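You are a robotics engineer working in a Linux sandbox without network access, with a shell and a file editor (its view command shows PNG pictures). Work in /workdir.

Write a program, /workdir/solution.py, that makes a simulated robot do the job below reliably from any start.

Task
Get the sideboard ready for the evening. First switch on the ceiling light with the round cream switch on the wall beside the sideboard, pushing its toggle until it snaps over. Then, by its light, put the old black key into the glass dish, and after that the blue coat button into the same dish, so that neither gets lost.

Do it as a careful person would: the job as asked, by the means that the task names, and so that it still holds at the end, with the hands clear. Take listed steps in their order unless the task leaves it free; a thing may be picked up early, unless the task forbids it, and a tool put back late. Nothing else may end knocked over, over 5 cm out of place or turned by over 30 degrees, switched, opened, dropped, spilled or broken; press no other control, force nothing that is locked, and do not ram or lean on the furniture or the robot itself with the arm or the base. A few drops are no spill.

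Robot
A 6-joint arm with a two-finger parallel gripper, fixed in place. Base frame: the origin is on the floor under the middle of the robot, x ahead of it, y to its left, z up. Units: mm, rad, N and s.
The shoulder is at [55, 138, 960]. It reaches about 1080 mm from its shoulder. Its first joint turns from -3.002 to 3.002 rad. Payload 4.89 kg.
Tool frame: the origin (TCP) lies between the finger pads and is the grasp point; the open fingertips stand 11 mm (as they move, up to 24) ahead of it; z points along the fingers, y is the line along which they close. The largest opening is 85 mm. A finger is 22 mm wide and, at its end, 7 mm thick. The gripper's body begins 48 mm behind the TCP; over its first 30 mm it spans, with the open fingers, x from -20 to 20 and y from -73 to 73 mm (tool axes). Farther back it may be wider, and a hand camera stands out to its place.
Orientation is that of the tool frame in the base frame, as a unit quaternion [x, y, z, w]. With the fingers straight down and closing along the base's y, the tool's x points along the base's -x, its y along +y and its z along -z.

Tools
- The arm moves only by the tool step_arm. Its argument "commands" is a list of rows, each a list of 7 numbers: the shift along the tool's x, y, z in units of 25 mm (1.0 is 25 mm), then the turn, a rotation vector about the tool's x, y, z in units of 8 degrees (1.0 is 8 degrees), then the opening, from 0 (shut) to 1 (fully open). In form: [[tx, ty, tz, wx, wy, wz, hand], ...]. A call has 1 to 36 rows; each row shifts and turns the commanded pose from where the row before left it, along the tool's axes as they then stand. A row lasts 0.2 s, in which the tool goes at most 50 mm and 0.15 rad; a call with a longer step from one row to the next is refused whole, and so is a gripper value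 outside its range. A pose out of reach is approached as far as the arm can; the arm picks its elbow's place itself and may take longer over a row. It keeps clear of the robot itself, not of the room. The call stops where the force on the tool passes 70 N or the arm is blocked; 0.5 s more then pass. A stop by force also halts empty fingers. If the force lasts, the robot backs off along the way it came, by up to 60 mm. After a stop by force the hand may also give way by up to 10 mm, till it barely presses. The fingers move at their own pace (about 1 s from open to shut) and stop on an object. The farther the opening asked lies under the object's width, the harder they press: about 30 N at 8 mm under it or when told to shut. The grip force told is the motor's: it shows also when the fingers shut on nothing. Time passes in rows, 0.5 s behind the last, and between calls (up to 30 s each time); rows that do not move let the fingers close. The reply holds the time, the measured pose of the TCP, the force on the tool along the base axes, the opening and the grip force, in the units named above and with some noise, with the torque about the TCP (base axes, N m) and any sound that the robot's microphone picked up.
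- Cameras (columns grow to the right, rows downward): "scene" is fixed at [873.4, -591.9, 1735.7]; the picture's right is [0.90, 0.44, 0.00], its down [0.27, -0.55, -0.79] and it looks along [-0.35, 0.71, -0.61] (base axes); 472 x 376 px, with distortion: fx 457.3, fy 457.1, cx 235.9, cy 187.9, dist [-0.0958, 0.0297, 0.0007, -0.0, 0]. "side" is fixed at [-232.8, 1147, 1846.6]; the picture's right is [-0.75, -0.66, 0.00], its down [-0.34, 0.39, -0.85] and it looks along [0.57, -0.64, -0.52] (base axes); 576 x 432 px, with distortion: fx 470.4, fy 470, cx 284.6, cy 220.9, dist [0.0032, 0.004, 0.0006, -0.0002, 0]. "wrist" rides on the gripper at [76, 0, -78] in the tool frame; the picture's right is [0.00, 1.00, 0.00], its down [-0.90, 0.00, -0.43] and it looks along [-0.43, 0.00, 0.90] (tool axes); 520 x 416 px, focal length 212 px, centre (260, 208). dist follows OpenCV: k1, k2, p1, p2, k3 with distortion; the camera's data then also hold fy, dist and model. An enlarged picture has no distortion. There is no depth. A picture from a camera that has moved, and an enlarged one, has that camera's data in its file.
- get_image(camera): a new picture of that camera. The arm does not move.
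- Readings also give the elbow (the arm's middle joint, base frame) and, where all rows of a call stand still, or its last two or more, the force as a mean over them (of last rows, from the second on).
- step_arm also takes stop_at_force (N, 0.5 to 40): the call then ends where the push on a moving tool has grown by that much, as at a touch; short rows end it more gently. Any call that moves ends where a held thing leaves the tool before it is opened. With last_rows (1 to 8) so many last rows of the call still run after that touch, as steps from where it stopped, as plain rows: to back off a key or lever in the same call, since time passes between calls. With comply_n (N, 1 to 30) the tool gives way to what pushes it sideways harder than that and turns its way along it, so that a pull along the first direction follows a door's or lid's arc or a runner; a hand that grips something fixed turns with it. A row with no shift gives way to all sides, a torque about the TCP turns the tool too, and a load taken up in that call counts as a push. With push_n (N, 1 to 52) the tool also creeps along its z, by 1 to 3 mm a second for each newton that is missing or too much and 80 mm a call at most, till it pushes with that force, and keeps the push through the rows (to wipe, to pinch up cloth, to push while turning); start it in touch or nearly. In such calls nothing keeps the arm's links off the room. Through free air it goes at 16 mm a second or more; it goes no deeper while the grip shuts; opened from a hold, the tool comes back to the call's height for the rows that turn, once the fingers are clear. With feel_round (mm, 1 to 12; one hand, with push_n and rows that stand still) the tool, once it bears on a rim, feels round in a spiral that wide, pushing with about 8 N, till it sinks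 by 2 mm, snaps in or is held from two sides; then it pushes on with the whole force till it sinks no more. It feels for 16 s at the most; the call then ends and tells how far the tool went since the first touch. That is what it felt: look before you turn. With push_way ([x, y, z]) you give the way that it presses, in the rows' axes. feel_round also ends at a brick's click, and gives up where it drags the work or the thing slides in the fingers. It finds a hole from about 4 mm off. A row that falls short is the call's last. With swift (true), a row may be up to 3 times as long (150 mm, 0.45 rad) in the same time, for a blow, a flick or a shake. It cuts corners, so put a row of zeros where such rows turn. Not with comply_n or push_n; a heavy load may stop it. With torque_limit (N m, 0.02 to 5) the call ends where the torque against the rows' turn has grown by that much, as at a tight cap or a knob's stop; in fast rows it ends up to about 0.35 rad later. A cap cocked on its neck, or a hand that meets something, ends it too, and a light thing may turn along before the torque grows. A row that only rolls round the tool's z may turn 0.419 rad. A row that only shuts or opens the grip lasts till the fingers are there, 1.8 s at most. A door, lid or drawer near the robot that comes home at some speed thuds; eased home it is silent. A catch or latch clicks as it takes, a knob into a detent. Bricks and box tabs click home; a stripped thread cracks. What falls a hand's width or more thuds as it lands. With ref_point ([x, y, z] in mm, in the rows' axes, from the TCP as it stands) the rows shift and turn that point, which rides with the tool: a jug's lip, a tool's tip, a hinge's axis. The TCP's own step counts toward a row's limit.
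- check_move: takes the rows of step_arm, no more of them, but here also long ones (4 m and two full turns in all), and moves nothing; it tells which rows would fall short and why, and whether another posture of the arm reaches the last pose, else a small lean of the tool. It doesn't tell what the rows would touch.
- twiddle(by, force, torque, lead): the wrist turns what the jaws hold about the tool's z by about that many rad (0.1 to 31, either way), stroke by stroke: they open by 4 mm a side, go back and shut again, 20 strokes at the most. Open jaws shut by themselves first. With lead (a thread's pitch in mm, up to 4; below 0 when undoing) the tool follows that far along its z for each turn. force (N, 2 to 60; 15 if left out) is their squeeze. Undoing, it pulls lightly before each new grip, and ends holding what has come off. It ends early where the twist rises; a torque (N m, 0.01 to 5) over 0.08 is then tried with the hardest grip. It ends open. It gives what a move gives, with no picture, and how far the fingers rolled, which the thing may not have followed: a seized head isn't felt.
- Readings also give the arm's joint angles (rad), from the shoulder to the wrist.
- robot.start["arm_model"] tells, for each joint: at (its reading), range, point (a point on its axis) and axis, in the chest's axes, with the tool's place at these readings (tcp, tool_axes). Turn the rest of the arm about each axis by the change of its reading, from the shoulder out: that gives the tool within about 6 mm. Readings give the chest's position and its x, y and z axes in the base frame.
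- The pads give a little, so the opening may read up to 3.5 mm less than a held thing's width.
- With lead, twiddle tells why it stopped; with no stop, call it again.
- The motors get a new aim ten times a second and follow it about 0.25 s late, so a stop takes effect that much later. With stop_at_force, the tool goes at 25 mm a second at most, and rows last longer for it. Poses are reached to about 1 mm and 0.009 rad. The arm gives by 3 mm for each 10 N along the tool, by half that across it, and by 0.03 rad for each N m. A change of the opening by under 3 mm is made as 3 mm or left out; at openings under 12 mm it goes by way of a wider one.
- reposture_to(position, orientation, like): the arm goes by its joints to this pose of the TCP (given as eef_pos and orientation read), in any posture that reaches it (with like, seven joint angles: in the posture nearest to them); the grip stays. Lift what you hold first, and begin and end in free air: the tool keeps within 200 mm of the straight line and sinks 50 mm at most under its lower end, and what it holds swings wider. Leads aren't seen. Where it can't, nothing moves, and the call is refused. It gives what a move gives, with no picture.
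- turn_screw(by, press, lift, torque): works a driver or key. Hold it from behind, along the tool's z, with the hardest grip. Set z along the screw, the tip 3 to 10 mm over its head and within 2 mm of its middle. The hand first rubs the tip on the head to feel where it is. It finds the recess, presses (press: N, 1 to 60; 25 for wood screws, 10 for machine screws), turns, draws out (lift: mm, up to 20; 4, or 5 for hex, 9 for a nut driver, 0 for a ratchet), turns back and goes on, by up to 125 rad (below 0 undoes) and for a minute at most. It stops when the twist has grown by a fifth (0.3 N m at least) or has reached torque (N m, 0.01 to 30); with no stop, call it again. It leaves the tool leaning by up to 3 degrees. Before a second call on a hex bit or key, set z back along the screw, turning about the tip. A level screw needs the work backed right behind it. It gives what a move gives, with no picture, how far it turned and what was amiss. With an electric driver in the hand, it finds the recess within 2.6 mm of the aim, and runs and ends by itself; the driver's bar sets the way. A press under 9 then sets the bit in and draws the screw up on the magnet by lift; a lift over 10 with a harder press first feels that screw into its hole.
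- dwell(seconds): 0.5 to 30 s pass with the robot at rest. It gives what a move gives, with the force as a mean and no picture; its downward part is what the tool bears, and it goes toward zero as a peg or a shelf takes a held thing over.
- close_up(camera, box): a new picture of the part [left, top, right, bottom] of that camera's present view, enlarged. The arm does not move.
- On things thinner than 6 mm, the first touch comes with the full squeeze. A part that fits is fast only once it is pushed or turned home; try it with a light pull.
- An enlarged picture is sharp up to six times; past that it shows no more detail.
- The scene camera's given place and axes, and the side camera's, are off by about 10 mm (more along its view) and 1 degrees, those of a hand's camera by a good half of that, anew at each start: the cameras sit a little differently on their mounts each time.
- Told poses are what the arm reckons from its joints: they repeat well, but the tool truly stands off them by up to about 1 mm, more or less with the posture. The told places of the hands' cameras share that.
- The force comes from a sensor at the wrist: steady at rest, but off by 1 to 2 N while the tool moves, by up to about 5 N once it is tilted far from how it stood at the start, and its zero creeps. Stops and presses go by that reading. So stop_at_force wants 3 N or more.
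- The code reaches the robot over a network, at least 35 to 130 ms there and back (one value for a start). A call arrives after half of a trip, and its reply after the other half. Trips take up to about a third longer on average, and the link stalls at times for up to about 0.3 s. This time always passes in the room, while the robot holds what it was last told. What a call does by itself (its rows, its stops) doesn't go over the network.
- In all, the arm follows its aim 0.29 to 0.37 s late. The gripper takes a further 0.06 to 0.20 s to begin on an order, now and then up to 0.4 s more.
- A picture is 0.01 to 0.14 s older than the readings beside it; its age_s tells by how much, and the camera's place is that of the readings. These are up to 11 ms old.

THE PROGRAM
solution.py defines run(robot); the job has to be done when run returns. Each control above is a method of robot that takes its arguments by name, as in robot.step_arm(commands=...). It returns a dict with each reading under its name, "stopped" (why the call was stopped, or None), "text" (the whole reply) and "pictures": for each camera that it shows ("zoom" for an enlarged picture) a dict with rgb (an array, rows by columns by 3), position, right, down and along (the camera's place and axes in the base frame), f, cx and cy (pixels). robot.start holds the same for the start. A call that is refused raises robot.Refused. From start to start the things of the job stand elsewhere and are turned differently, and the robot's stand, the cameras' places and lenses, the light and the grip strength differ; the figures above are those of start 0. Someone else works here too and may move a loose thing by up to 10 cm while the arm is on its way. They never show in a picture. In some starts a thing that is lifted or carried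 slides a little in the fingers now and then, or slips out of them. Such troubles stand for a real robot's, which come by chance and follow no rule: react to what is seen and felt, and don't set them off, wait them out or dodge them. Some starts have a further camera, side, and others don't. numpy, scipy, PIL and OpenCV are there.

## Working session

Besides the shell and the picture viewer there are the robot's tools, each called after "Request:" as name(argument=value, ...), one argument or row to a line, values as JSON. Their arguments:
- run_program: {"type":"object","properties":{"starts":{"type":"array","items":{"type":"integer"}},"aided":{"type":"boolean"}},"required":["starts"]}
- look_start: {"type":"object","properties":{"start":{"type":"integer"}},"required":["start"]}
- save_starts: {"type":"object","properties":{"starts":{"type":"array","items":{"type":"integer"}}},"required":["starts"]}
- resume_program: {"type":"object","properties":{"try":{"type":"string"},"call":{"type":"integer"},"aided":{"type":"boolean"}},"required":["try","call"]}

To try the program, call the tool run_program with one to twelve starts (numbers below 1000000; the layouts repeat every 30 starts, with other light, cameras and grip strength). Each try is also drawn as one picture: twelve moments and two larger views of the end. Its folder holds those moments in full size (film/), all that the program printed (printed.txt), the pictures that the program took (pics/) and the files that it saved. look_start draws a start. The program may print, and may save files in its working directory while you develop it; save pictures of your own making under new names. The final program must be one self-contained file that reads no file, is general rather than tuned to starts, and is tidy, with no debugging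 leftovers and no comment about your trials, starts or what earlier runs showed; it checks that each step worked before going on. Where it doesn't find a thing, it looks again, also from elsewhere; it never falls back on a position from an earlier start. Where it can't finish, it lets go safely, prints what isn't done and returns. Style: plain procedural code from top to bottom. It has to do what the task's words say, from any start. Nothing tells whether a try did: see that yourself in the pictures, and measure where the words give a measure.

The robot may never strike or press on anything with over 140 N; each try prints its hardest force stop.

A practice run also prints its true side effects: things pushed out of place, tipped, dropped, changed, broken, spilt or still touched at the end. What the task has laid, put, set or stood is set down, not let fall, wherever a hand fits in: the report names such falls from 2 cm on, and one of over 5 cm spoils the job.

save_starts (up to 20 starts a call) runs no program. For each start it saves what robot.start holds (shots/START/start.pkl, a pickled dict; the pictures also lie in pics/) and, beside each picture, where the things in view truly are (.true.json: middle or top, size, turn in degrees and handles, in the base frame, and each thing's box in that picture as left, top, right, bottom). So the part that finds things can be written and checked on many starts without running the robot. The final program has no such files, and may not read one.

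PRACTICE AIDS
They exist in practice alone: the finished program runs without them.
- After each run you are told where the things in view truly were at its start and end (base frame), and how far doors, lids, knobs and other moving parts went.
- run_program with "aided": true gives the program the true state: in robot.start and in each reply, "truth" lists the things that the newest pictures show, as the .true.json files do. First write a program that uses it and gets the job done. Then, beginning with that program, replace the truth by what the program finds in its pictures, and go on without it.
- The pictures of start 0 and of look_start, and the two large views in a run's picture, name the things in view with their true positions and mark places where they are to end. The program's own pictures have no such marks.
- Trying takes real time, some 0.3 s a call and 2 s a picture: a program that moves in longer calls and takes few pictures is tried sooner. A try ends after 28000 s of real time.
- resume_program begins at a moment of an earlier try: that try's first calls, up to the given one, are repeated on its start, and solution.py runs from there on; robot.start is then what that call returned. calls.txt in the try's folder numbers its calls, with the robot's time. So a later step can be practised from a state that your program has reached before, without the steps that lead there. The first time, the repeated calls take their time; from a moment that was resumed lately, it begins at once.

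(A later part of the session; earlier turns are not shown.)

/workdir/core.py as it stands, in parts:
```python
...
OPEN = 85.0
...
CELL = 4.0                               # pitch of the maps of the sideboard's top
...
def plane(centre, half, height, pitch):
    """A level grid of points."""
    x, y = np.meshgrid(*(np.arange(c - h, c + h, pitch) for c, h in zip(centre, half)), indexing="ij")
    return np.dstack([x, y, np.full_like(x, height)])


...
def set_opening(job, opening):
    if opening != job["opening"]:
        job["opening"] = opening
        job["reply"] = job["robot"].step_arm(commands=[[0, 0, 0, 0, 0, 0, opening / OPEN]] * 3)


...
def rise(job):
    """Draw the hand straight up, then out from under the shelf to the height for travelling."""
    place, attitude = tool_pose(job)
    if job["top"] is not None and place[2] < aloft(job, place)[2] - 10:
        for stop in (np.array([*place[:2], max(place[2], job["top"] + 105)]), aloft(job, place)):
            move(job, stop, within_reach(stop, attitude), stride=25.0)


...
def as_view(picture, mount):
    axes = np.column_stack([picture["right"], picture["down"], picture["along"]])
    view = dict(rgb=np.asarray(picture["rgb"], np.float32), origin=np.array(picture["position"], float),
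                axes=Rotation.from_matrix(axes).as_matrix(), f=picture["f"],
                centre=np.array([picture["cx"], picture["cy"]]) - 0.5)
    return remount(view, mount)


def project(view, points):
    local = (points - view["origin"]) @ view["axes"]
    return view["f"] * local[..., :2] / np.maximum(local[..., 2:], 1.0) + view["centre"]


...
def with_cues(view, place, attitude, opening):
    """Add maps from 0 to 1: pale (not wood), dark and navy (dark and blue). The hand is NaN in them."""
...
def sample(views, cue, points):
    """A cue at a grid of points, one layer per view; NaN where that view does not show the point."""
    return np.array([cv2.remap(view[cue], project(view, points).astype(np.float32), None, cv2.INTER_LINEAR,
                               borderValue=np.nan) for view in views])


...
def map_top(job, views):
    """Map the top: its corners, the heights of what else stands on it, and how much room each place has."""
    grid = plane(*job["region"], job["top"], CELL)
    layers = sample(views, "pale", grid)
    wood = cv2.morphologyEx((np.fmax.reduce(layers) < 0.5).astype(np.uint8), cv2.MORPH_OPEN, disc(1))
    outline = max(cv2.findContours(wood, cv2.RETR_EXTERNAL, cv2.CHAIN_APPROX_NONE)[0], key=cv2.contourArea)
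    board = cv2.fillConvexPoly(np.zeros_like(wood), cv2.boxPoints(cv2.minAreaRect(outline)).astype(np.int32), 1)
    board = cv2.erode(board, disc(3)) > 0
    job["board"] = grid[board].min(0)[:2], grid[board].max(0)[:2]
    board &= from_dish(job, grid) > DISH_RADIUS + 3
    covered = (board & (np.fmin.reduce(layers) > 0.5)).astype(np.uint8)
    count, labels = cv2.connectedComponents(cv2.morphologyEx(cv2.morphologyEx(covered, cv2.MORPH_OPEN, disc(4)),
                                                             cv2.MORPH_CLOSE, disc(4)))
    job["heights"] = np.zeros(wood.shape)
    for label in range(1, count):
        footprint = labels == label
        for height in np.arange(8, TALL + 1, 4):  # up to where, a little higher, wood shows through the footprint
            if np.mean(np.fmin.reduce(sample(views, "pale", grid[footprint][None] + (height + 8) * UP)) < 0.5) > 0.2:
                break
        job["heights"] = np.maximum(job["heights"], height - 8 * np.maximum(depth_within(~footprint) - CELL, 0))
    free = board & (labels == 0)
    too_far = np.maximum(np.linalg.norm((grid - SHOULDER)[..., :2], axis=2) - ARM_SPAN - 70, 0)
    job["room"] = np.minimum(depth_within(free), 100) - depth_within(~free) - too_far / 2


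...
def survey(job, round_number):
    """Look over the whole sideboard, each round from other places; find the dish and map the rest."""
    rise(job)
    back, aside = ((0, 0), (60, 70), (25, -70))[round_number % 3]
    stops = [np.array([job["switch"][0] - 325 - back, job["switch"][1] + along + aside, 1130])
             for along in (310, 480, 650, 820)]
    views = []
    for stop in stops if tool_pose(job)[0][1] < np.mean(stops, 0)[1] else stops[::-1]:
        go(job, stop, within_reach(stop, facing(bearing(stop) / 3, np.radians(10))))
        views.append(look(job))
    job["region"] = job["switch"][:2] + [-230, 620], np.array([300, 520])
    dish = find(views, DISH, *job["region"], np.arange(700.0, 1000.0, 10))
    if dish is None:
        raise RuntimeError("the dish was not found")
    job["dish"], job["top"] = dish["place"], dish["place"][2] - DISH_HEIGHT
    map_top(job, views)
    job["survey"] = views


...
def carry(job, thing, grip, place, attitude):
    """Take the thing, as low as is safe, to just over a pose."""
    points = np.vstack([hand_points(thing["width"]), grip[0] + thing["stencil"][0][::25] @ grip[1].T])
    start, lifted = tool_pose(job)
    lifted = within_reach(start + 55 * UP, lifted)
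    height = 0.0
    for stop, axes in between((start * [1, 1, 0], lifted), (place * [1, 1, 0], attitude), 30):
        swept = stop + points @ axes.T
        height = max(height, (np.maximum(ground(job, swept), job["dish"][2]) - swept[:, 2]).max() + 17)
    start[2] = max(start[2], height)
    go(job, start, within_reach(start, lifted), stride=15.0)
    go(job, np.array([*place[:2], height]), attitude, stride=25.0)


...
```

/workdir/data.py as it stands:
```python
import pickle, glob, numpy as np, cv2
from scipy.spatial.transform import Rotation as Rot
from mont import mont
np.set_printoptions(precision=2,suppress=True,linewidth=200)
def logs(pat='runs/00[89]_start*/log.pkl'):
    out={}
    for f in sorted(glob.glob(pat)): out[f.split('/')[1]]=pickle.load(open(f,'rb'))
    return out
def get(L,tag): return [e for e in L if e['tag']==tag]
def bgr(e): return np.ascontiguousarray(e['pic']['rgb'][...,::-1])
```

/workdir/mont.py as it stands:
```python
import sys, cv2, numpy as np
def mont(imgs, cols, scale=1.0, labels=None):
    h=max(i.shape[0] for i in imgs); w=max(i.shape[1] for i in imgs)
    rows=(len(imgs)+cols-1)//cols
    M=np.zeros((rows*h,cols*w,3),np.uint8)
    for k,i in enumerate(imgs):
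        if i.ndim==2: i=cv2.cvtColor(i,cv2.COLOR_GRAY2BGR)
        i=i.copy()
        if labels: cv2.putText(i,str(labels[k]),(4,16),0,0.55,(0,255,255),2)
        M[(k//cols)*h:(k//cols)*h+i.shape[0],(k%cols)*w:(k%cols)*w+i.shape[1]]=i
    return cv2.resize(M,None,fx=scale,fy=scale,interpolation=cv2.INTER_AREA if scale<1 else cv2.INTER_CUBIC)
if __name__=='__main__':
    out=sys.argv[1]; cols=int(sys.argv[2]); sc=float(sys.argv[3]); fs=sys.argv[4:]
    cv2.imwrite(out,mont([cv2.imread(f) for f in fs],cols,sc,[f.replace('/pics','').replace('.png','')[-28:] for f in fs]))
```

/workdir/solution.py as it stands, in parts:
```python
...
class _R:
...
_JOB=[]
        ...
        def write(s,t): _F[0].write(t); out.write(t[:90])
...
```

```bash
cd /workdir && cat > t24.py <<'E'
from data import *
import sys
for f in sorted(glob.glob(f'runs/{sys.argv[1]}/log.pkl')):
    L=pickle.load(open(f,'rb')); out=[]; last={}
    for e in L:
        for n in ('old key','coat button','glass dish','book','enamel jug'):
            t=e['truth'].get(n)
            if not t: continue
            c=np.array(t['centre'])
            if n in last and np.linalg.norm(c-last[n])>2.5:
                d=np.array(e['truth']['glass dish']['centre'])
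                out.append('%d:%s%s'%(e['n'],n.split()[-1][:3],'(r%d z%d t%d)'%(np.linalg.norm((c-d)[:2]),c[2],t['tilt']) if n[0] in 'oc' else '!%s'%(c-last[n]).astype(int)))
            if n not in last or np.linalg.norm(c-last[n])>2.5: last[n]=c
    print(f.split('/')[1],*out)
E
python t24.py '028*'; grep -h "BOARD\|MAP" runs/028_start2[07]/log.txt | head -8; grep -n "SLIDE" runs/028*/log.txt | cut -c1-80
```

```text
028_start20 45:boo![-156  100 -596] 45:jug![ 131 -147  556] 48:jug![-131  147 -556] 57:key(r344 z854 t0) 99:key(r151 z854 t0) 102:boo![ 156 -100  596] 105:boo![-156  100 -596] 143:key(r14 z879 t21) 146:boo![ 156 -100  596] 152:boo![-156  100 -596] 152:jug![ 131 -147  556] 158:jug![-131  147 -556] 184:but(r33 z868 t21)
028_start21 39:boo![185 -68 596] 45:boo![-185   68 -596] 45:jug![ 131 -147  556] 48:jug![-131  147 -556] 71:key(r244 z854 t0) 99:key(r285 z854 t0) 102:boo![185 -68 596] 105:boo![-185   68 -596] 134:key(r12 z878 t21) 137:boo![185 -68 596] 143:boo![-185   68 -596] 143:jug![ 131 -147  556] 149:jug![-131  147 -556] 175:but(r36 z869 t12)
028_start23 39:boo![185 -70 596] 45:boo![-185   70 -596] 45:jug![ 131 -147  556] 48:jug![-131  147 -556] 71:key(r225 z864 t13) 106:key(r105 z870 t0) 109:boo![185 -70 596] 112:boo![-185   70 -596] 118:boo![185 -70 574] 121:boo![-185   70 -574] 135:key(r2 z911 t1) 145:key(r1 z876 t0) 174:but(r18 z883 t0)
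028_start24 45:boo![-185  136 -596] 45:jug![ 131 -147  556] 48:jug![-131  147 -556] 71:key(r260 z854 t0) 104:key(r271 z854 t0) 107:boo![ 185 -136  596] 110:boo![-185  136 -596] 133:key(r2 z909 t1) 143:key(r0 z877 t0) 172:but(r111 z852 t0) 201:but(r31 z909 t0) 211:but(r24 z857 t0)
028_start27 45:boo![-218  100 -596] 45:jug![ 132 -147  556] 48:jug![-132  147 -556] 71:key(r240 z870 t0) 106:key(r79 z854 t180) 109:boo![ 218 -100  596] 112:boo![-219  102 -596] 152:key(r116 z854 t180) 155:boo![ 219 -102  596] 161:boo![-219  102 -596] 161:jug![ 132 -147  556] 167:jug![-132  147 -556] 181:key(r2 z911 t179) 191:key(r1 z877 t180) 220:but(r23 z857 t0)
028_start28 45:boo![-125  100 -596] 45:jug![ 131 -147  556] 48:jug![-131  147 -556] 71:key(r248 z854 t0) 106:key(r12 z878 t21) 112:boo![ 125 -100  596] 115:boo![-125  100 -596] 147:but(r97 z852 t0) 176:but(r33 z911 t0) 186:but(r26 z857 t0)
MAP top 847.9 [(16.0, 1737), (160.0, 938)]
BOARD [401.3   4.3] [849.3 832.3]
MAP top 848.1 [(16.0, 1747), (160.0, 853)]
BOARD [389.3   0.3] [849.3 832.3]
MAP top 848.1 [(16.0, 1726), (160.0, 922)]
BOARD [401.3   0.3] [849.3 832.3]
MAP top 848.4 [(16.0, 1707), (160.0, 905)]
BOARD [401.3   4.3] [845.3 828.3]
runs/028_start23/log.txt:112:SLIDE [0. 0. 0.]
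runs/028_start24/log.txt:110:SLIDE [0. 0. 0.]
runs/028_start27/log.txt:154:SLIDE [0. 0. 0.]
```

```bash
cd /workdir && grep -n -A45 "provoked button" runs/028_start27/log.txt | cut -c1-150 | grep -v "survey\|rise"; echo; grep -n -B3 -A8 "draw_clear/feel" runs/028_start27/log.txt | cut -c1-150 | head -20
```

```text
185:Trying again: provoked button 81.
188-  217 let_go/set_opening 342.6 [ 521.5  269.2 1033.1] w 85.2 0.1 F [-0.3, 1.0, -0.5]  
193-FIND dish None 4 0.73 [543.8 321.2 889.8] yaw 0 tilt 0 ERR [-1.2  2.2 -1.2] -111.0 0
194-MAP top 848.8 [(12.0, 749), (16.0, 1666), (160.0, 2101)]
195-BOARD [335.  -33.7] [803.  882.3]
196-FIND button 5.0 4 0.8 [550.4 298.1 854.5] yaw 0 tilt 0 ERR [ 1.4  2.1 -3. ] 169.0 0
197-  230 locate/inspect 360.1 [ 525.4  243.  1035.1] w 85.2 0.1 F [-0.4, 0.8, -0.4]  
198-  233 locate/inspect 362.6 [ 526.   353.5 1033.4] w 85.2 0.1 F [-0.6, 0.5, -0.1]  
199-FIND dish None 2 0.9 [544.2 319.5 889.6] yaw 0 tilt 0 ERR [-0.8  0.5 -1.4] -111.0 0
200-FIND button 5.0 2 0.86 [549.7 296.9 853.9] yaw 0 tilt 0 ERR [ 0.7  0.9 -3.6] 169.0 0
201-FIND key 9.0 2 0.82 [545.2 321.3 873.4] yaw -157 tilt -1 ERR [ 0.2  1.3 -4.1] -157.0 179
202-Done: the light is on, and the key and the button lie in the dish.

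117-  141 draw_clear/come_down 222.3 [ 525.8  411.1 1032.9] w 0.0 23.8 F [-0.5, 0.2, -0.3]  
118-  142 draw_clear/come_down 226.2 [551.2 410.2 958.3] w 0.0 23.8 F [-0.3, 0.2, 0.2]  
119-  143 draw_clear/come_down 229.6 [551.2 410.2 892.8] w 0.0 24.2 F [0.1, 0.2, 0.2]  
120:  144 draw_clear/feel 231.5 [551.6 410.3 883.1] w 0.0 24.6 F [0.1, 0.8, 0.4] row 6: the force on the tool changed by 
121-  145 put_in_dish/draw_clear 235.7 [487.3 410.7 883.1] w 0.0 20.1 F [2.0, 0.4, 4.7]  
122-Trying again: the key had to be drawn clear first.
123-  147 let_go/rise 238.2 [486.6 410.8 951.7] w 0.0 24.5 F [0.0, 0.9, -0.2]  
124-  148 let_go/rise 239.7 [ 486.6  411.6 1033. ] w 0.0 24.7 F [-0.1, 0.6, 0.0]  
125-  149 let_go/set_opening 242.3 [ 486.6  411.7 1032.9] w 85.2 0.0 F [-0.4, 0.4, -0.2]  
126-  150 locate/survey 244.5 [ 455.4  159.6 1128.9] w 85.2 0.1 F [-0.2, 1.3, -0.8]  
127-  153 locate/survey 247.5 [ 456.1  330.6 1129.7] w 85.2 0.1 F [-0.1, 0.8, -0.7]  
128-  156 locate/survey 250.5 [ 456.9  500.8 1129.4] w 85.2 0.1 F [-0.6, 1.3, -0.4]  
```

```bash
cd /workdir && sed -i 's/- swept\[:, 2\]).max() + 17)/- swept[:, 2]).max() + 12)/' core.py && cat > t25.py <<'E'
from data import *
import core, sys
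from core import *
def V(e): return with_cues(as_view(e['pic'],e['mount']),np.array(e['r']['eef_pos']),Rot.from_quat(e['r']['orientation']).as_matrix(),e['r']['grip_width'])
def jobs(pats,every=False):
  for pat in pats:
    for f in sorted(glob.glob(f'runs/{pat}/log.pkl')):
        L=pickle.load(open(f,'rb')); idx=[i for i,e in enumerate(L) if 'obstacles' in e]
        for k,i in enumerate(idx[:3] if every else idx[:1]):
            piv=np.array(L[5]['truth']['kitchen light switch']['pivot']); T=L[i]['truth']; vs=[V(e) for e in L[i-3:i+1]]
            job=dict(top=848.,dish=np.array(T['glass dish']['centre'])+[0,0,19],region=(piv[:2]+[-249,620],np.array([300,520])),reply=L[i]['r'])
            map_top(job,vs); yield f.split('/')[1][9:]+'.%d'%k,job,vs,T,piv
if __name__=='__main__':
    ims=[];labs=[]
    for name,job,vs,T,piv in list(jobs(['028*'],True))+list(jobs(['01[34]*'])):
        h=job['heights']; im=np.dstack([np.clip(job['room']*2,0,200),np.clip(h*6,0,255)*(h<60),np.clip(h,0,160)*1.5]).astype(np.uint8)
        ims.append(im[::-1,::-1].copy()); labs.append(name)
        e=np.r_[job['board'][0]-piv[:2]-[-453,212],job['board'][1]-piv[:2]-[0,1038]]
        if abs(e).max()>16: print(name,e.round())
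    cv2.imwrite('v/a.png',mont(ims,6,0.9,labs))
E
python t25.py
```

```text
21.1 [-16. -20.  -1. -10.]
23.1 [-16. -40.   3. -10.]
24.1 [ -8. -32.   3.  -6.]
```

View /workdir/v/a.png

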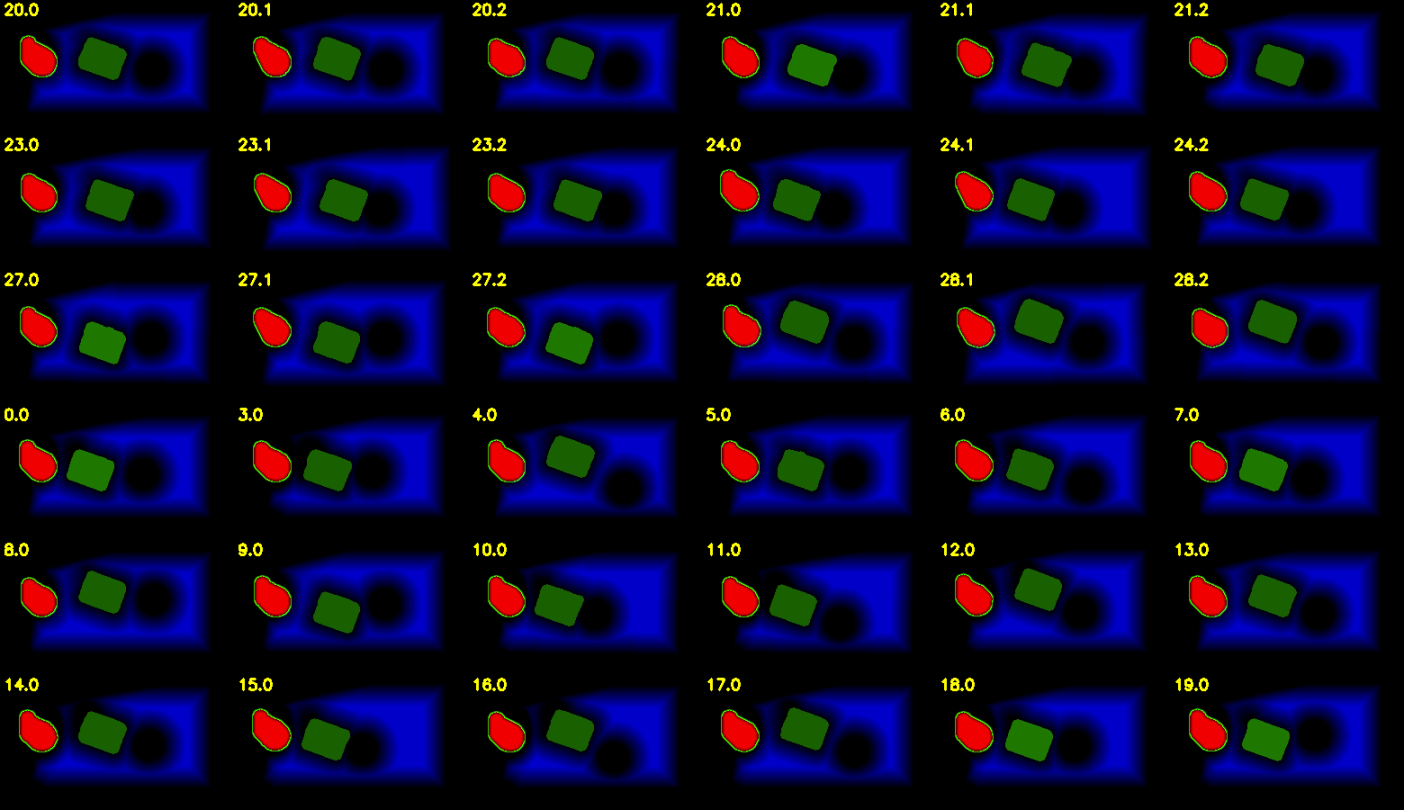

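```bash
cd /workdir && cat > t26.py <<'E'
from t25 import *
L=pickle.load(open('runs/028_start27/log.pkl','rb')); i=[i for i,e in enumerate(L) if 'obstacles' in e][-1]
piv=np.array(L[5]['truth']['kitchen light switch']['pivot']); vs=[V(e) for e in L[i-3:i+1]]
grid=plane(piv[:2]+[-249,620],np.array([300,520]),848,CELL); lay=sample(vs,'pale',grid)
ims=[cv2.resize(bgr(e),None,fx=.6,fy=.6) for e in L[i-3:i+1]]
ims+=[(np.nan_to_num(np.fmax.reduce(lay),nan=.5)*255).astype(np.uint8)[::-1,::-1],(np.nan_to_num(np.fmin.reduce(lay),nan=.5)*255).astype(np.uint8)[::-1,::-1],np.clip(L[i]['obstacles']*8,0,255).astype(np.uint8)[::-1,::-1]]
cv2.imwrite('v/a.png',mont(ims,4,1))
E
python t26.py
```

```text
(no output)
```

View /workdir/v/a.png

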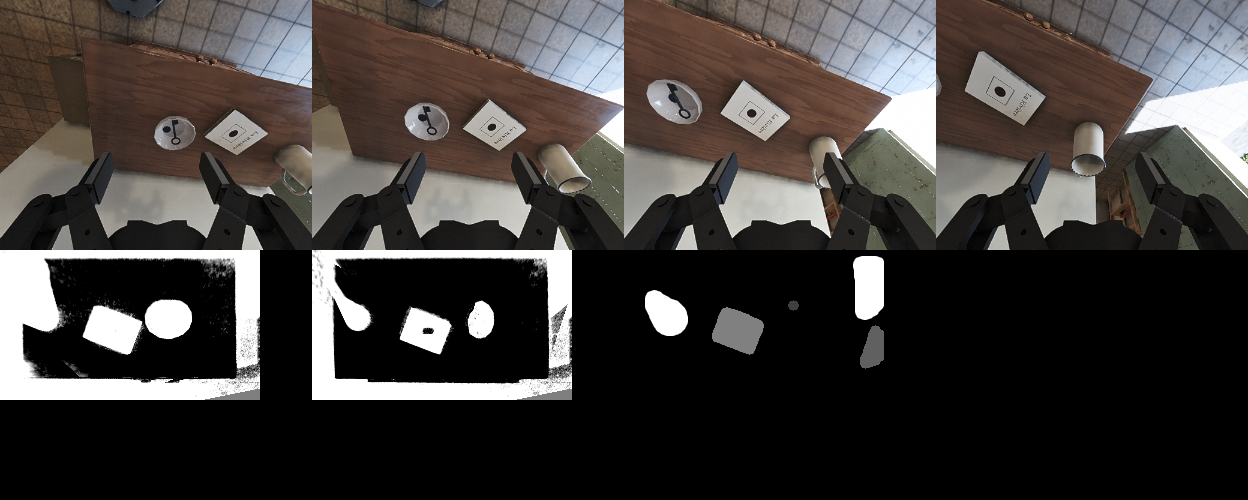

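```bash
cd /workdir && sed -i 's/(np.fmax.reduce(layers) < 0.5).astype(np.uint8), cv2.MORPH_OPEN, disc(1))/(np.fmax.reduce(layers) < 0.5).astype(np.uint8), cv2.MORPH_OPEN, disc(5))/; s/((0, 0), (60, 70), (25, -70))/((0, 0), (25, 70), (10, -70))/' core.py && sed -i 's/idx\[:3\] if every/idx if every/' t25.py && cat > t26.py <<'E'
from t25 import *
E=[]
for name,job,vs,T,piv in jobs(['028*','01[345]*'],True):
    e=np.r_[job['board'][0]-piv[:2]-[-453,212],job['board'][1]-piv[:2]-[0,1038]]; E.append(e); h=job['heights']
    n160=(h>100).sum(); nb=((h>7)&(h<30)).sum()
    if abs(e).max()>16 or not 700<n160<1400 or not 1600<nb<2500: print(name,e.round(),n160,nb)
print(len(E),np.min(E,0),np.max(E,0))
E
python t26.py
```

```text
21.0 [  4.  -8.  -1. -18.] 1018 1859
21.3 [  4.  -8.  -1. -18.] 997 1872
16.0 [  0.  -8.  -5. -18.] 989 1734
21.0 [  4.  -8.  -1. -18.] 997 1827
28.2 [  0.  -8.  -5. -18.] 1041 1844
120 [-16. -16.  -5. -18.] [ 4. -4.  7. -6.]
```

```bash
cd /workdir && cat > mkresume.py <<'E'
from data import *
import sys
k=sys.argv[1]; L=pickle.load(open(f'runs/{k}/log.pkl','rb')); piv=np.array(L[5]['truth']['kitchen light switch']['pivot'])
m=L[-1]['mount']
open('solution.py','w').write(open('core.py').read()+open('harness.txt').read()+f'''
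def switch_on(job):
    _JOB.append(job); job['switch']=np.array({(piv+[-19,0,8]).tolist()}); job['mount']=np.array({m.tolist()}); job['top']=848.
    job['opening']=job['reply']['grip_width']; rise(job); set_opening(job,OPEN)
''')
E
sed -i "s/L\[5\]\['truth'\]\['kitchen light switch'\]\['pivot'\]/[e for e in L if 'kitchen light switch' in e['truth']][0]['truth']['kitchen light switch']['pivot']/" mkresume.py
sed -i "s/for n in ('old key','coat button','glass dish','book','enamel jug'):/for n in ('old key','coat button','glass dish','book','enamel jug'):\n            if n in e['truth'] and e['truth'][n]['centre'][2]>1100: continue/" t24.py
python mkresume.py 015_start20
```

```text
(no output)
```

Request:
resume_program(
  try="015_start20",
  call=285,
  aided=true,
)

```text
start 20: the program ran to its end; ended at 641 s after 159 calls; force stops 0; side effects: coat button was let fall 3 cm into its place; picture: runs/029_start20/film.png
truly, at the start (base frame, mm): kitchen light switch middle [834.0, -200.0, 1257.0], turned to 0.0 degrees (shut 0.0, open 48.0); old key middle [414.0, 628.0, 854.0], turned -83.0 degrees; glass dish middle [591.0, 263.0, 870.0], turned -119.0 degrees; coat button middle [632.0, 124.0, 852.0], turned -53.0 degrees
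truly, at the end (base frame, mm): kitchen light switch middle [834.0, -200.0, 1243.0], turned to 48.0 degrees (shut 0.0, open 48.0); old key middle [587.0, 269.0, 877.0], turned -135.0 degrees; glass dish middle [587.0, 268.0, 870.0], turned -120.0 degrees; coat button middle [593.0, 254.0, 857.0], turned -129.0 degrees; book middle [634.0, 480.0, 858.0], turned -20.0 degrees; Bouchons drawer middle [770.0, 305.0, 1341.0], slid to 0.0 (shut 0.0, open 107.0); Graines drawer middle [770.0, 155.0, 1341.0], slid to 0.0 (shut 0.0, open 107.0); Timbres drawer middle [770.0, 455.0, 1341.0], slid to 0.0 (shut 0.0, open 107.0)
truly, parts that move: kitchen light switch turns from 0 (shut) to 48 (open) degrees: 0 at the start, 0 to 48 on the way, 48 at the end; Boutons drawer slides from 0 (shut) to 107 (open) mm: 0 at the start, 0 to 0 on the way, 0 at the end; Timbres drawer slides from 0 (shut) to 107 (open) mm: 0 at the start, 0 to 0 on the way, 0 at the end; Bouchons drawer slides from 0 (shut) to 107 (open) mm: 0 at the start, 0 to 0 on the way, 0 at the end; Graines drawer slides from 0 (shut) to 107 (open) mm: 0 at the start, 0 to 0 on the way, 0 at the end
Trying again: the button was not found.
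Trying again: the button had to be drawn clear first.
Trying again: the button had to be drawn clear first.
Done: the light is on, and the key and the button lie in the dish.
```

```bash
cd /workdir && python mkresume.py 015_start24
```

```text
(no output)
```

Request:
resume_program(
  try="015_start24",
  call=186,
  aided=true,
)

```text
start 24: the program ran to its end; ended at 354 s after 63 calls; force stops 0; side effects: none; picture: runs/030_start24/film.png
truly, at the start (base frame, mm): kitchen light switch middle [834.0, -200.0, 1257.0], turned to 0.0 degrees (shut 0.0, open 48.0); old key middle [466.0, 731.0, 854.0], turned 70.0 degrees; glass dish middle [570.0, 356.0, 870.0], turned -90.0 degrees; coat button middle [595.0, 157.0, 852.0], turned 58.0 degrees
truly, at the end (base frame, mm): kitchen light switch middle [834.0, -200.0, 1243.0], turned to 48.0 degrees (shut 0.0, open 48.0); old key middle [571.0, 356.0, 877.0], turned 38.0 degrees; glass dish middle [571.0, 356.0, 870.0], turned -89.0 degrees; coat button middle [587.0, 336.0, 857.0], turned 47.0 degrees; book middle [605.0, 516.0, 858.0], turned -20.0 degrees; right sideboard drawer middle [579.0, 232.0, 721.0], slid to 0.0 (shut 0.0, open 274.0); Bouchons drawer middle [770.0, 305.0, 1341.0], slid to 0.0 (shut 0.0, open 107.0); Timbres drawer middle [770.0, 455.0, 1341.0], slid to 0.0 (shut 0.0, open 107.0); left sideboard drawer middle [578.0, 608.0, 721.0], slid to 0.0 (shut 0.0, open 274.0); enamel jug middle [650.0, 750.0, 920.0], turned -180.0 degrees; Graines drawer middle [770.0, 155.0, 1341.0], slid to 0.0 (shut 0.0, open 107.0); Boutons drawer middle [770.0, 605.0, 1341.0], slid to 0.0 (shut 0.0, open 107.0)
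truly, parts that move: kitchen light switch turns from 0 (shut) to 48 (open) degrees: 0 at the start, 0 to 48 on the way, 48 at the end; Graines drawer slides from 0 (shut) to 107 (open) mm: 0 at the start, 0 to 0 on the way, 0 at the end; Bouchons drawer slides from 0 (shut) to 107 (open) mm: 0 at the start, 0 to 0 on the way, 0 at the end; right sideboard drawer slides from 0 (shut) to 274 (open) mm: 0 at the start, 0 to 0 on the way, 0 at the end; Timbres drawer slides from 0 (shut) to 107 (open) mm: 0 at the start, 0 to 0 on the way, 0 at the end; Boutons drawer slides from 0 (shut) to 107 (open) mm: 0 at the start, 0 to 0 on the way, 0 at the end; left sideboard drawer slides from 0 (shut) to 274 (open) mm: 0 at the start, 0 to 0 on the way, 0 at the end
Done: the light is on, and the key and the button lie in the dish.
```

```bash
cd /workdir && python mkresume.py 015_start28
```

```text
(no output)
```

Request:
resume_program(
  try="015_start28",
  call=185,
  aided=true,
)

```text
start 28: the program ran to its end; ended at 378 s after 79 calls; force stops 0; side effects: none; picture: runs/031_start28/film.png
truly, at the start (base frame, mm): kitchen light switch middle [784.0, -200.0, 1257.0], turned to 0.0 degrees (shut 0.0, open 48.0); old key middle [383.0, 644.0, 854.0], turned 133.0 degrees; glass dish middle [528.0, 263.0, 870.0], turned 25.0 degrees; coat button middle [479.0, 123.0, 852.0], turned 45.0 degrees; Bouchons drawer middle [720.0, 305.0, 1341.0], slid to 0.0 (shut 0.0, open 107.0); Graines drawer middle [720.0, 155.0, 1341.0], slid to 0.0 (shut 0.0, open 107.0)
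truly, at the end (base frame, mm): kitchen light switch middle [784.0, -200.0, 1243.0], turned to 48.0 degrees (shut 0.0, open 48.0); old key middle [529.0, 264.0, 886.0], turned 26.0 degrees; glass dish middle [527.0, 263.0, 870.0], turned 25.0 degrees; coat button middle [515.0, 286.0, 857.0], turned 148.0 degrees; book middle [615.0, 480.0, 858.0], turned -20.0 degrees; Bouchons drawer middle [720.0, 305.0, 1341.0], slid to 0.0 (shut 0.0, open 107.0); Timbres drawer middle [720.0, 455.0, 1341.0], slid to 0.0 (shut 0.0, open 107.0); Graines drawer middle [720.0, 155.0, 1341.0], slid to 0.0 (shut 0.0, open 107.0); enamel jug middle [600.0, 750.0, 920.0], turned -180.0 degrees
truly, parts that move: kitchen light switch turns from 0 (shut) to 48 (open) degrees: 0 at the start, 0 to 48 on the way, 48 at the end; Bouchons drawer slides from 0 (shut) to 107 (open) mm: 0 at the start, 0 to 0 on the way, 0 at the end; Graines drawer slides from 0 (shut) to 107 (open) mm: 0 at the start, 0 to 0 on the way, 0 at the end; Timbres drawer slides from 0 (shut) to 107 (open) mm: 0 at the start, 0 to 0 on the way, 0 at the end; Boutons drawer slides from 0 (shut) to 107 (open) mm: 0 at the start, 0 to 0 on the way, 0 at the end
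Done: the light is on, and the key and the button lie in the dish.
```

```bash
cd /workdir && python mkresume.py 015_start23
```

```text
(no output)
```

Request:
resume_program(
  try="015_start23",
  call=194,
  aided=true,
)

```text
start 23: the program ran to its end; ended at 475 s after 135 calls; force stops 0; side effects: none; picture: runs/032_start23/film.png
truly, at the start (base frame, mm): kitchen light switch middle [884.0, -200.0, 1257.0], turned to 0.0 degrees (shut 0.0, open 48.0); old key middle [556.0, 732.0, 854.0], turned -155.0 degrees; glass dish middle [620.0, 290.0, 870.0], turned -90.0 degrees; coat button middle [642.0, 178.0, 852.0], turned 70.0 degrees
truly, at the end (base frame, mm): kitchen light switch middle [884.0, -200.0, 1243.0], turned to 48.0 degrees (shut 0.0, open 48.0); old key middle [621.0, 289.0, 877.0], turned -167.0 degrees; glass dish middle [621.0, 288.0, 870.0], turned -90.0 degrees; coat button middle [618.0, 314.0, 857.0], turned 157.0 degrees; book middle [655.0, 450.0, 858.0], turned -20.0 degrees; right sideboard drawer middle [629.0, 232.0, 721.0], slid to 0.0 (shut 0.0, open 274.0); Bouchons drawer middle [820.0, 305.0, 1341.0], slid to 0.0 (shut 0.0, open 107.0); Timbres drawer middle [820.0, 455.0, 1341.0], slid to 0.0 (shut 0.0, open 107.0); left sideboard drawer middle [628.0, 608.0, 721.0], slid to 0.0 (shut 0.0, open 274.0); enamel jug middle [700.0, 750.0, 920.0], turned -180.0 degrees; Graines drawer middle [820.0, 155.0, 1341.0], slid to 0.0 (shut 0.0, open 107.0)
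truly, parts that move: kitchen light switch turns from 0 (shut) to 48 (open) degrees: 0 at the start, 0 to 48 on the way, 48 at the end; Boutons drawer slides from 0 (shut) to 107 (open) mm: 0 at the start, 0 to 0 on the way, 0 at the end; left sideboard drawer slides from 0 (shut) to 274 (open) mm: 0 at the start, 0 to 0 on the way, 0 at the end; Timbres drawer slides from 0 (shut) to 107 (open) mm: 0 at the start, 0 to 0 on the way, 0 at the end; Bouchons drawer slides from 0 (shut) to 107 (open) mm: 0 at the start, 0 to 0 on the way, 0 at the end; Graines drawer slides from 0 (shut) to 107 (open) mm: 0 at the start, 0 to 0 on the way, 0 at the end; right sideboard drawer slides from 0 (shut) to 274 (open) mm: 0 at the start, 0 to 0 on the way, 0 at the end
Trying again: the key had to be drawn clear first.
Trying again: the key had to be drawn clear first.
Done: the light is on, and the key and the button lie in the dish.
```

```bash
cd /workdir && python t24.py '029*'; python t24.py '03[012]*'; grep -v "survey\|rise\|BOARD\|MAP\|FIND dish None 4\|inspect\|set_opening" runs/029_start20/log.txt | cut -c1-150
```

```text
029_start20 70:key(r1 z877 t1) 70:dis![-3  5  0] 117:but(r140 z853 t0) 146:but(r33 z905 t17) 156:but(r15 z857 t0)
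030_start24 41:but(r157 z852 t180) 50:but(r32 z903 t180) 60:but(r25 z857 t180)
031_start28 33:key(r1 z919 t90) 43:key(r1 z886 t91) 66:but(r34 z905 t0) 76:but(r25 z857 t0)
032_start23 60:key(r98 z854 t0) 89:key(r2 z906 t0) 89:dis![ 0 -3  0] 99:key(r0 z877 t0) 122:but(r33 z904 t0) 132:but(r26 z857 t0)
FIND key 9.0 4 0.74 [591.5 263.8 873.6] yaw -136 tilt 1 ERR [ 0.5  0.8 -3.9] -136.0 0
FIND dish None 2 0.85 [589.7 262.7 889.7] yaw 0 tilt 0 ERR [-1.3 -0.3 -1.3] -120.0 0
FIND key 9.0 2 0.83 [590.8 263.3 873.6] yaw -136 tilt 0 ERR [-0.2  0.3 -3.9] -136.0 0
FIND button 5.0 4 none [630.0, 208.0, 852.0]
Trying again: the button was not found.
FIND button 5.0 4 none [630.0, 208.0, 852.0]
  33 search_round_dish/come_down 434.5 [ 575.3  264.5 1034.4] w 85.2 0.0 F [-0.2, 0.5, -0.1]  
  34 search_round_dish/come_down 438.4 [590.4 264.4 957.4] w 85.2 0.1 F [0.2, 0.1, 0.3]  
  35 search_round_dish/come_down 440.4 [589.7 264.8 928.4] w 85.2 0.0 F [-0.5, 0.1, -0.2]  
  36 locate/search_round_dish 445.9 [617.2 305.4 928.1] w 85.2 0.0 F [-0.3, -0.8, -0.4]  
  39 locate/search_round_dish 449.6 [568.2 309.5 929.2] w 85.2 0.1 F [-0.1, 0.6, 0.2]  
  42 locate/search_round_dish 453.2 [539.4 267.1 929.4] w 85.2 0.0 F [-0.9, 0.4, -0.2]  
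  45 locate/search_round_dish 456.9 [561.8 223.2 928.5] w 85.2 0.1 F [-0.1, 0.2, -0.1]  
  48 locate/search_round_dish 460.6 [612.  220.  928.5] w 85.2 0.0 F [-0.4, 0.4, 0.4]  
  51 locate/search_round_dish 464.2 [639.9 261.2 928.9] w 85.2 0.0 F [-0.5, 0.1, 0.2]  
  54 locate/search_round_dish 470.1 [589.4 264.8 928.8] w 85.2 0.0 F [0.1, 0.1, 0.0]  
FIND button 5.0 2 none [630.0, 208.0, 852.0]
FIND button 5.0 2 0.61 [721.1 103.4 873. ] yaw 0 tilt 0 ERR [  91.1 -104.6   20.5] -69.0 0
FIND button 5.0 2 0.61 [719.9 104.9 873.8] yaw 0 tilt 0 ERR [  89.9 -103.1   21.3] -69.0 0
FIND button 5.0 2 none [630.0, 208.0, 852.0]
FIND button 5.0 2 none [630.0, 208.0, 852.0]
FIND button 5.0 2 0.66 [629.2 208.2 848.4] yaw 0 tilt 0 ERR [-0.8  0.2 -4.1] -69.0 0
GRIP none
GRIP [640.8 191.6 888.7] z [-0.  0.] swivel 2
  58 draw_clear/come_down 476.7 [ 576.8  191.8 1032.6] w 0.0 27.2 F [0.2, 0.1, 0.3]  
  59 draw_clear/come_down 481.4 [640.7 191.7 957.2] w 0.0 27.3 F [0.0, 0.1, 0.4]  
  60 draw_clear/come_down 485.0 [640.8 191.9 888.6] w 0.0 26.9 F [-0.2, -0.2, 0.4]  
  61 draw_clear/feel 486.8 [632.7 203.  888.7] w 0.0 26.9 F [0.9, -1.4, 0.9]  
  62 draw_clear/feel 488.2 [632.8 203.9 885.2] w 0.0 26.3 F [0.3, 0.1, 0.9] row 4: the force on the tool changed by 
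  63 put_in_dish/draw_clear 492.4 [678.3 157.4 873.5] w 0.0 26.8 F [-1.8, 1.4, 3.5]  
Trying again: the button had to be drawn clear first.
FIND button 5.0 4 none [630.0, 208.0, 852.0]
  80 search_round_dish/come_down 515.7 [ 577.3  267.8 1033.1] w 85.2 0.0 F [-0.1, -0.2, 0.4]  
  81 search_round_dish/come_down 519.5 [586.9 268.6 957.9] w 85.2 0.0 F [-0.4, 0.6, 0.2]  
  82 search_round_dish/come_down 521.5 [587.2 268.7 929. ] w 85.2 0.2 F [-0.3, -0.2, 0.1]  
  83 locate/search_round_dish 526.1 [612.7 310.1 929. ] w 85.2 0.0 F [-0.4, -0.1, -0.1]  
  86 locate/search_round_dish 529.8 [563.9 313.2 929.4] w 85.2 0.0 F [-0.2, -0.3, 0.3]  
  89 locate/search_round_dish 533.4 [537.4 271.2 928.8] w 85.2 0.1 F [-0.2, -0.1, 0.0]  
  92 locate/search_round_dish 537.0 [558.5 226.1 928.8] w 85.2 0.1 F [0.0, 0.1, 0.8]  
  95 locate/search_round_dish 540.7 [609.4 224.  928.9] w 85.2 0.1 F [-0.7, 0.0, 0.2]  
  98 locate/search_round_dish 544.5 [636.5 265.5 929. ] w 85.2 0.0 F [-0.3, -0.3, 0.6]  
  101 locate/search_round_dish 550.3 [587.1 268.5 929.2] w 85.2 0.0 F [0.0, -0.3, 0.4]  
FIND button 5.0 2 0.56 [642.5 215.3 873.2] yaw 0 tilt 0 ERR [12.5  7.3 20.7] -69.0 0
FIND button 5.0 2 0.61 [721.3 106.1 870.9] yaw 0 tilt 0 ERR [  91.3 -101.9   18.4] -69.0 0
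FIND button 5.0 2 0.6 [718.5 109.3 872.3] yaw 0 tilt 0 ERR [ 88.5 -98.7  19.8] -69.0 0
FIND button 5.0 2 none [630.0, 208.0, 852.0]
FIND button 5.0 2 0.75 [630.1 208.7 848.9] yaw 0 tilt 0 ERR [ 0.1  0.7 -3.6] -69.0 0
FIND button 5.0 2 0.8 [629.2 208.6 849. ] yaw 0 tilt 0 ERR [-0.8  0.6 -3.5] -69.0 0
GRIP none
GRIP [638.2 196.  889. ] z [-0.  0.] swivel 1
  105 draw_clear/come_down 557.0 [ 577.5  195.9 1033. ] w 0.0 24.9 F [0.0, 0.1, 0.4]  
  106 draw_clear/come_down 561.6 [637.9 195.8 957.6] w 0.0 25.6 F [-0.3, 0.0, 0.8]  
  107 draw_clear/come_down 565.2 [638.3 195.9 889.5] w 0.0 25.5 F [-0.5, -0.2, 0.4]  
  108 draw_clear/feel 566.8 [633.4 204.1 889.5] w 0.0 25.7 F [0.0, -0.6, 0.3]  
  109 draw_clear/feel 568.7 [633.3 204.1 878.6] w 0.0 25.0 F [0.7, -0.5, 1.2] row 7: the force on the tool changed by 
  110 put_in_dish/draw_clear 572.9 [666.6 147.3 878.6] w 0.0 24.7 F [-0.4, 0.5, 3.2]  
Trying again: the button had to be drawn clear first.
FIND button 5.0 4 0.68 [666.1 151.7 846.9] yaw 0 tilt 0 ERR [ 2.1  0.7 -6.6] -70.0 0
FIND button 5.0 2 0.8 [665.1 151.9 846.6] yaw 0 tilt 0 ERR [ 1.1  0.9 -6.9] -70.0 0
GRIP [665.1 151.9 870.1] z [-0.  0.] swivel 0
GRIP [665.1 151.9 870.1] z [-0.  0.] swivel 0
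  134 pick_up/come_down 603.6 [ 577.2  151.8 1033.2] w 44.0 0.0 F [0.0, 0.4, 0.2]  
  135 pick_up/come_down 609.0 [665.3 151.3 958.2] w 44.0 0.0 F [-0.6, 0.1, 0.1]  
  136 pick_up/come_down 611.7 [665.3 151.5 910.3] w 44.0 0.0 F [0.2, -0.2, 0.1]  
FIND button 5.0 1 0.89 [662.6 151.1 850.6] yaw 0 tilt 0 ERR [-1.4  0.1 -2.9] -70.0 0
GRIP [662.6 151.1 870.1] z [-0.  0.] swivel 0
  139 put_in_dish/pick_up 614.6 [662.1 151.8 889.4] w 44.0 0.0 F [0.1, -0.3, 0.7]  
  140 pick_up/feel 617.0 [662.2 151.5 871.6] w 44.0 0.1 F [0.3, 0.4, 1.1] row 9: the force on the tool changed by 
  142 put_in_dish/pick_up 620.0 [661.4 151.8 879.4] w 27.6 19.5 F [0.1, 0.2, 0.0]  
INHAND [-0.3 -0.  23.5] 0.0
  143 lay_down/carry 621.6 [661.8 151.8 925.6] w 27.6 19.5 F [-0.3, 0.1, -0.2]  
  144 lay_down/carry 624.0 [610.4 245.  924.9] w 26.0 19.7 F [0.1, -0.2, 0.3]  
FIND dish None 1 0.7 [586.7 267.4 889.1] yaw 0 tilt 0 ERR [-0.3 -0.6 -1.9] -120.0 0
  147 put_in_dish/lay_down 626.3 [609.6 245.2 924.8] w 26.0 18.6 F [0.0, 0.0, 0.0]  
  148 lay_down/feel 627.1 [609.6 245.  920.6] w 24.0 0.6 F [-0.2, 0.0, 0.2] row 2: the held thing left the tool; th 
FIND dish None 2 0.86 [586.6 267.9 889.3] yaw 0 tilt 0 ERR [-0.4 -0.1 -1.7] -120.0 0
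FIND button 5.0 2 0.8 [593.4 254.7 852. ] yaw 0 tilt 0 ERR [ 0.4  0.7 -5.5] -129.0 0
FIND key 9.0 2 0.78 [586.7 269.2 873.8] yaw -134 tilt 0 ERR [-0.3  0.2 -3.7] -135.0 1
Done: the light is on, and the key and the button lie in the dish.
```

```bash
cd /workdir && cat > t27.py <<'E'
from t25 import *
L=pickle.load(open('runs/029_start20/log.pkl','rb')); es=[e for e in L if e['tag'].endswith('search_round_dish')][:6]
ims=[]
for e in es:
    v=V(e); im=bgr(e).copy(); im[np.isnan(v['navy'])]//=2; im[...,1][np.isnan(v['navy'])]+=40
    for p,c in (((721,103,873),(0,0,255)),((630,208,852),(0,255,0))): cv2.circle(im,tuple(project(v,np.array(p,float)).astype(int).tolist()),16,c,1)
    ims.append(im)
cv2.imwrite('v/a.png',mont(ims,3,.8))
E
python t27.py;  grep -v "survey\|rise\|BOARD\|MAP\|FIND dish\|inspect\|set_opening" runs/032_start23/log.txt | cut -c1-150 | head -28
```

```text
FIND key 9.0 4 none [592.0, 364.0, 876.0]
FIND key 32.0 4 0.49 [593.8 364.6 871.9] yaw -177 tilt -13 ERR [ 1.8  0.6 -4.6] -177.0 68
FIND key 9.0 2 none [592.0, 364.0, 876.0]
FIND key 32.0 2 0.56 [592.6 367.8 859.4] yaw -174 tilt 2 ERR [  0.6   3.8 -17.1] -177.0 68
GRIP none
GRIP [557.8 364.2 917.3] z [-0.  0.] swivel 0
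  21 draw_clear/come_down 297.7 [ 558.1  364.1 1032.4] w 0.0 23.7 F [-0.9, -0.5, -0.2]  
  22 draw_clear/come_down 301.4 [558.1 364.2 959.2] w 0.0 24.1 F [-0.7, -0.2, -0.1]  
  23 draw_clear/come_down 303.7 [558.2 364.3 917.3] w 0.0 24.0 F [-0.4, -0.2, -0.2]  
  24 draw_clear/feel 305.2 [557.8 364.2 909.7] w 0.0 23.2 F [-0.4, -0.2, 0.3] row 5: the force on the tool changed by 
  25 put_in_dish/draw_clear 309.3 [494.3 347.  892.1] w 0.0 24.2 F [-0.1, -0.4, -0.3]  
Trying again: the key had to be drawn clear first.
FIND key 9.0 4 none [591.0, 364.0, 876.0]
FIND key 32.0 4 0.54 [592.  365.  872.6] yaw -173 tilt -15 ERR [ 1.   1.  -3.9] -175.0 62
FIND key 9.0 2 none [591.0, 364.0, 876.0]
FIND key 32.0 2 0.63 [591.9 365.8 866.8] yaw -173 tilt -6 ERR [ 0.9  1.8 -9.7] -175.0 62
GRIP none
GRIP [557.4 361.6 915. ] z [-0. -0.] swivel -30
  49 draw_clear/come_down 347.0 [ 557.7  361.9 1033.8] w 0.0 23.6 F [-0.8, -0.7, -0.2]  
  50 draw_clear/come_down 350.7 [557.4 361.2 958.9] w 0.0 23.0 F [-0.4, -0.5, -0.3]  
  51 draw_clear/come_down 353.1 [557.5 361.7 915.4] w 0.0 23.2 F [-0.5, -0.4, -0.5]  
  52 draw_clear/feel 355.9 [557.5 362.2 892.3] w 0.0 22.8 F [-0.6, -0.3, -0.5] row 11: the force on the tool changed b 
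  53 put_in_dish/draw_clear 360.0 [493.4 361.1 882.3] w 0.0 23.1 F [1.6, -0.5, 5.4]  
Trying again: the key had to be drawn clear first.
FIND key 9.0 4 0.52 [546.7 354.4 852.4] yaw -169 tilt -2 ERR [ 0.7  1.4 -2.1] -170.0 0
FIND key 9.0 2 0.58 [545.3 354.7 852.1] yaw -169 tilt 0 ERR [-0.7  1.7 -2.4] -170.0 0
GRIP [536.4 353.4 870. ] z [-0. -1.] swivel -26
GRIP [536.4 353.4 870. ] z [-0. -1.] swivel -26
```

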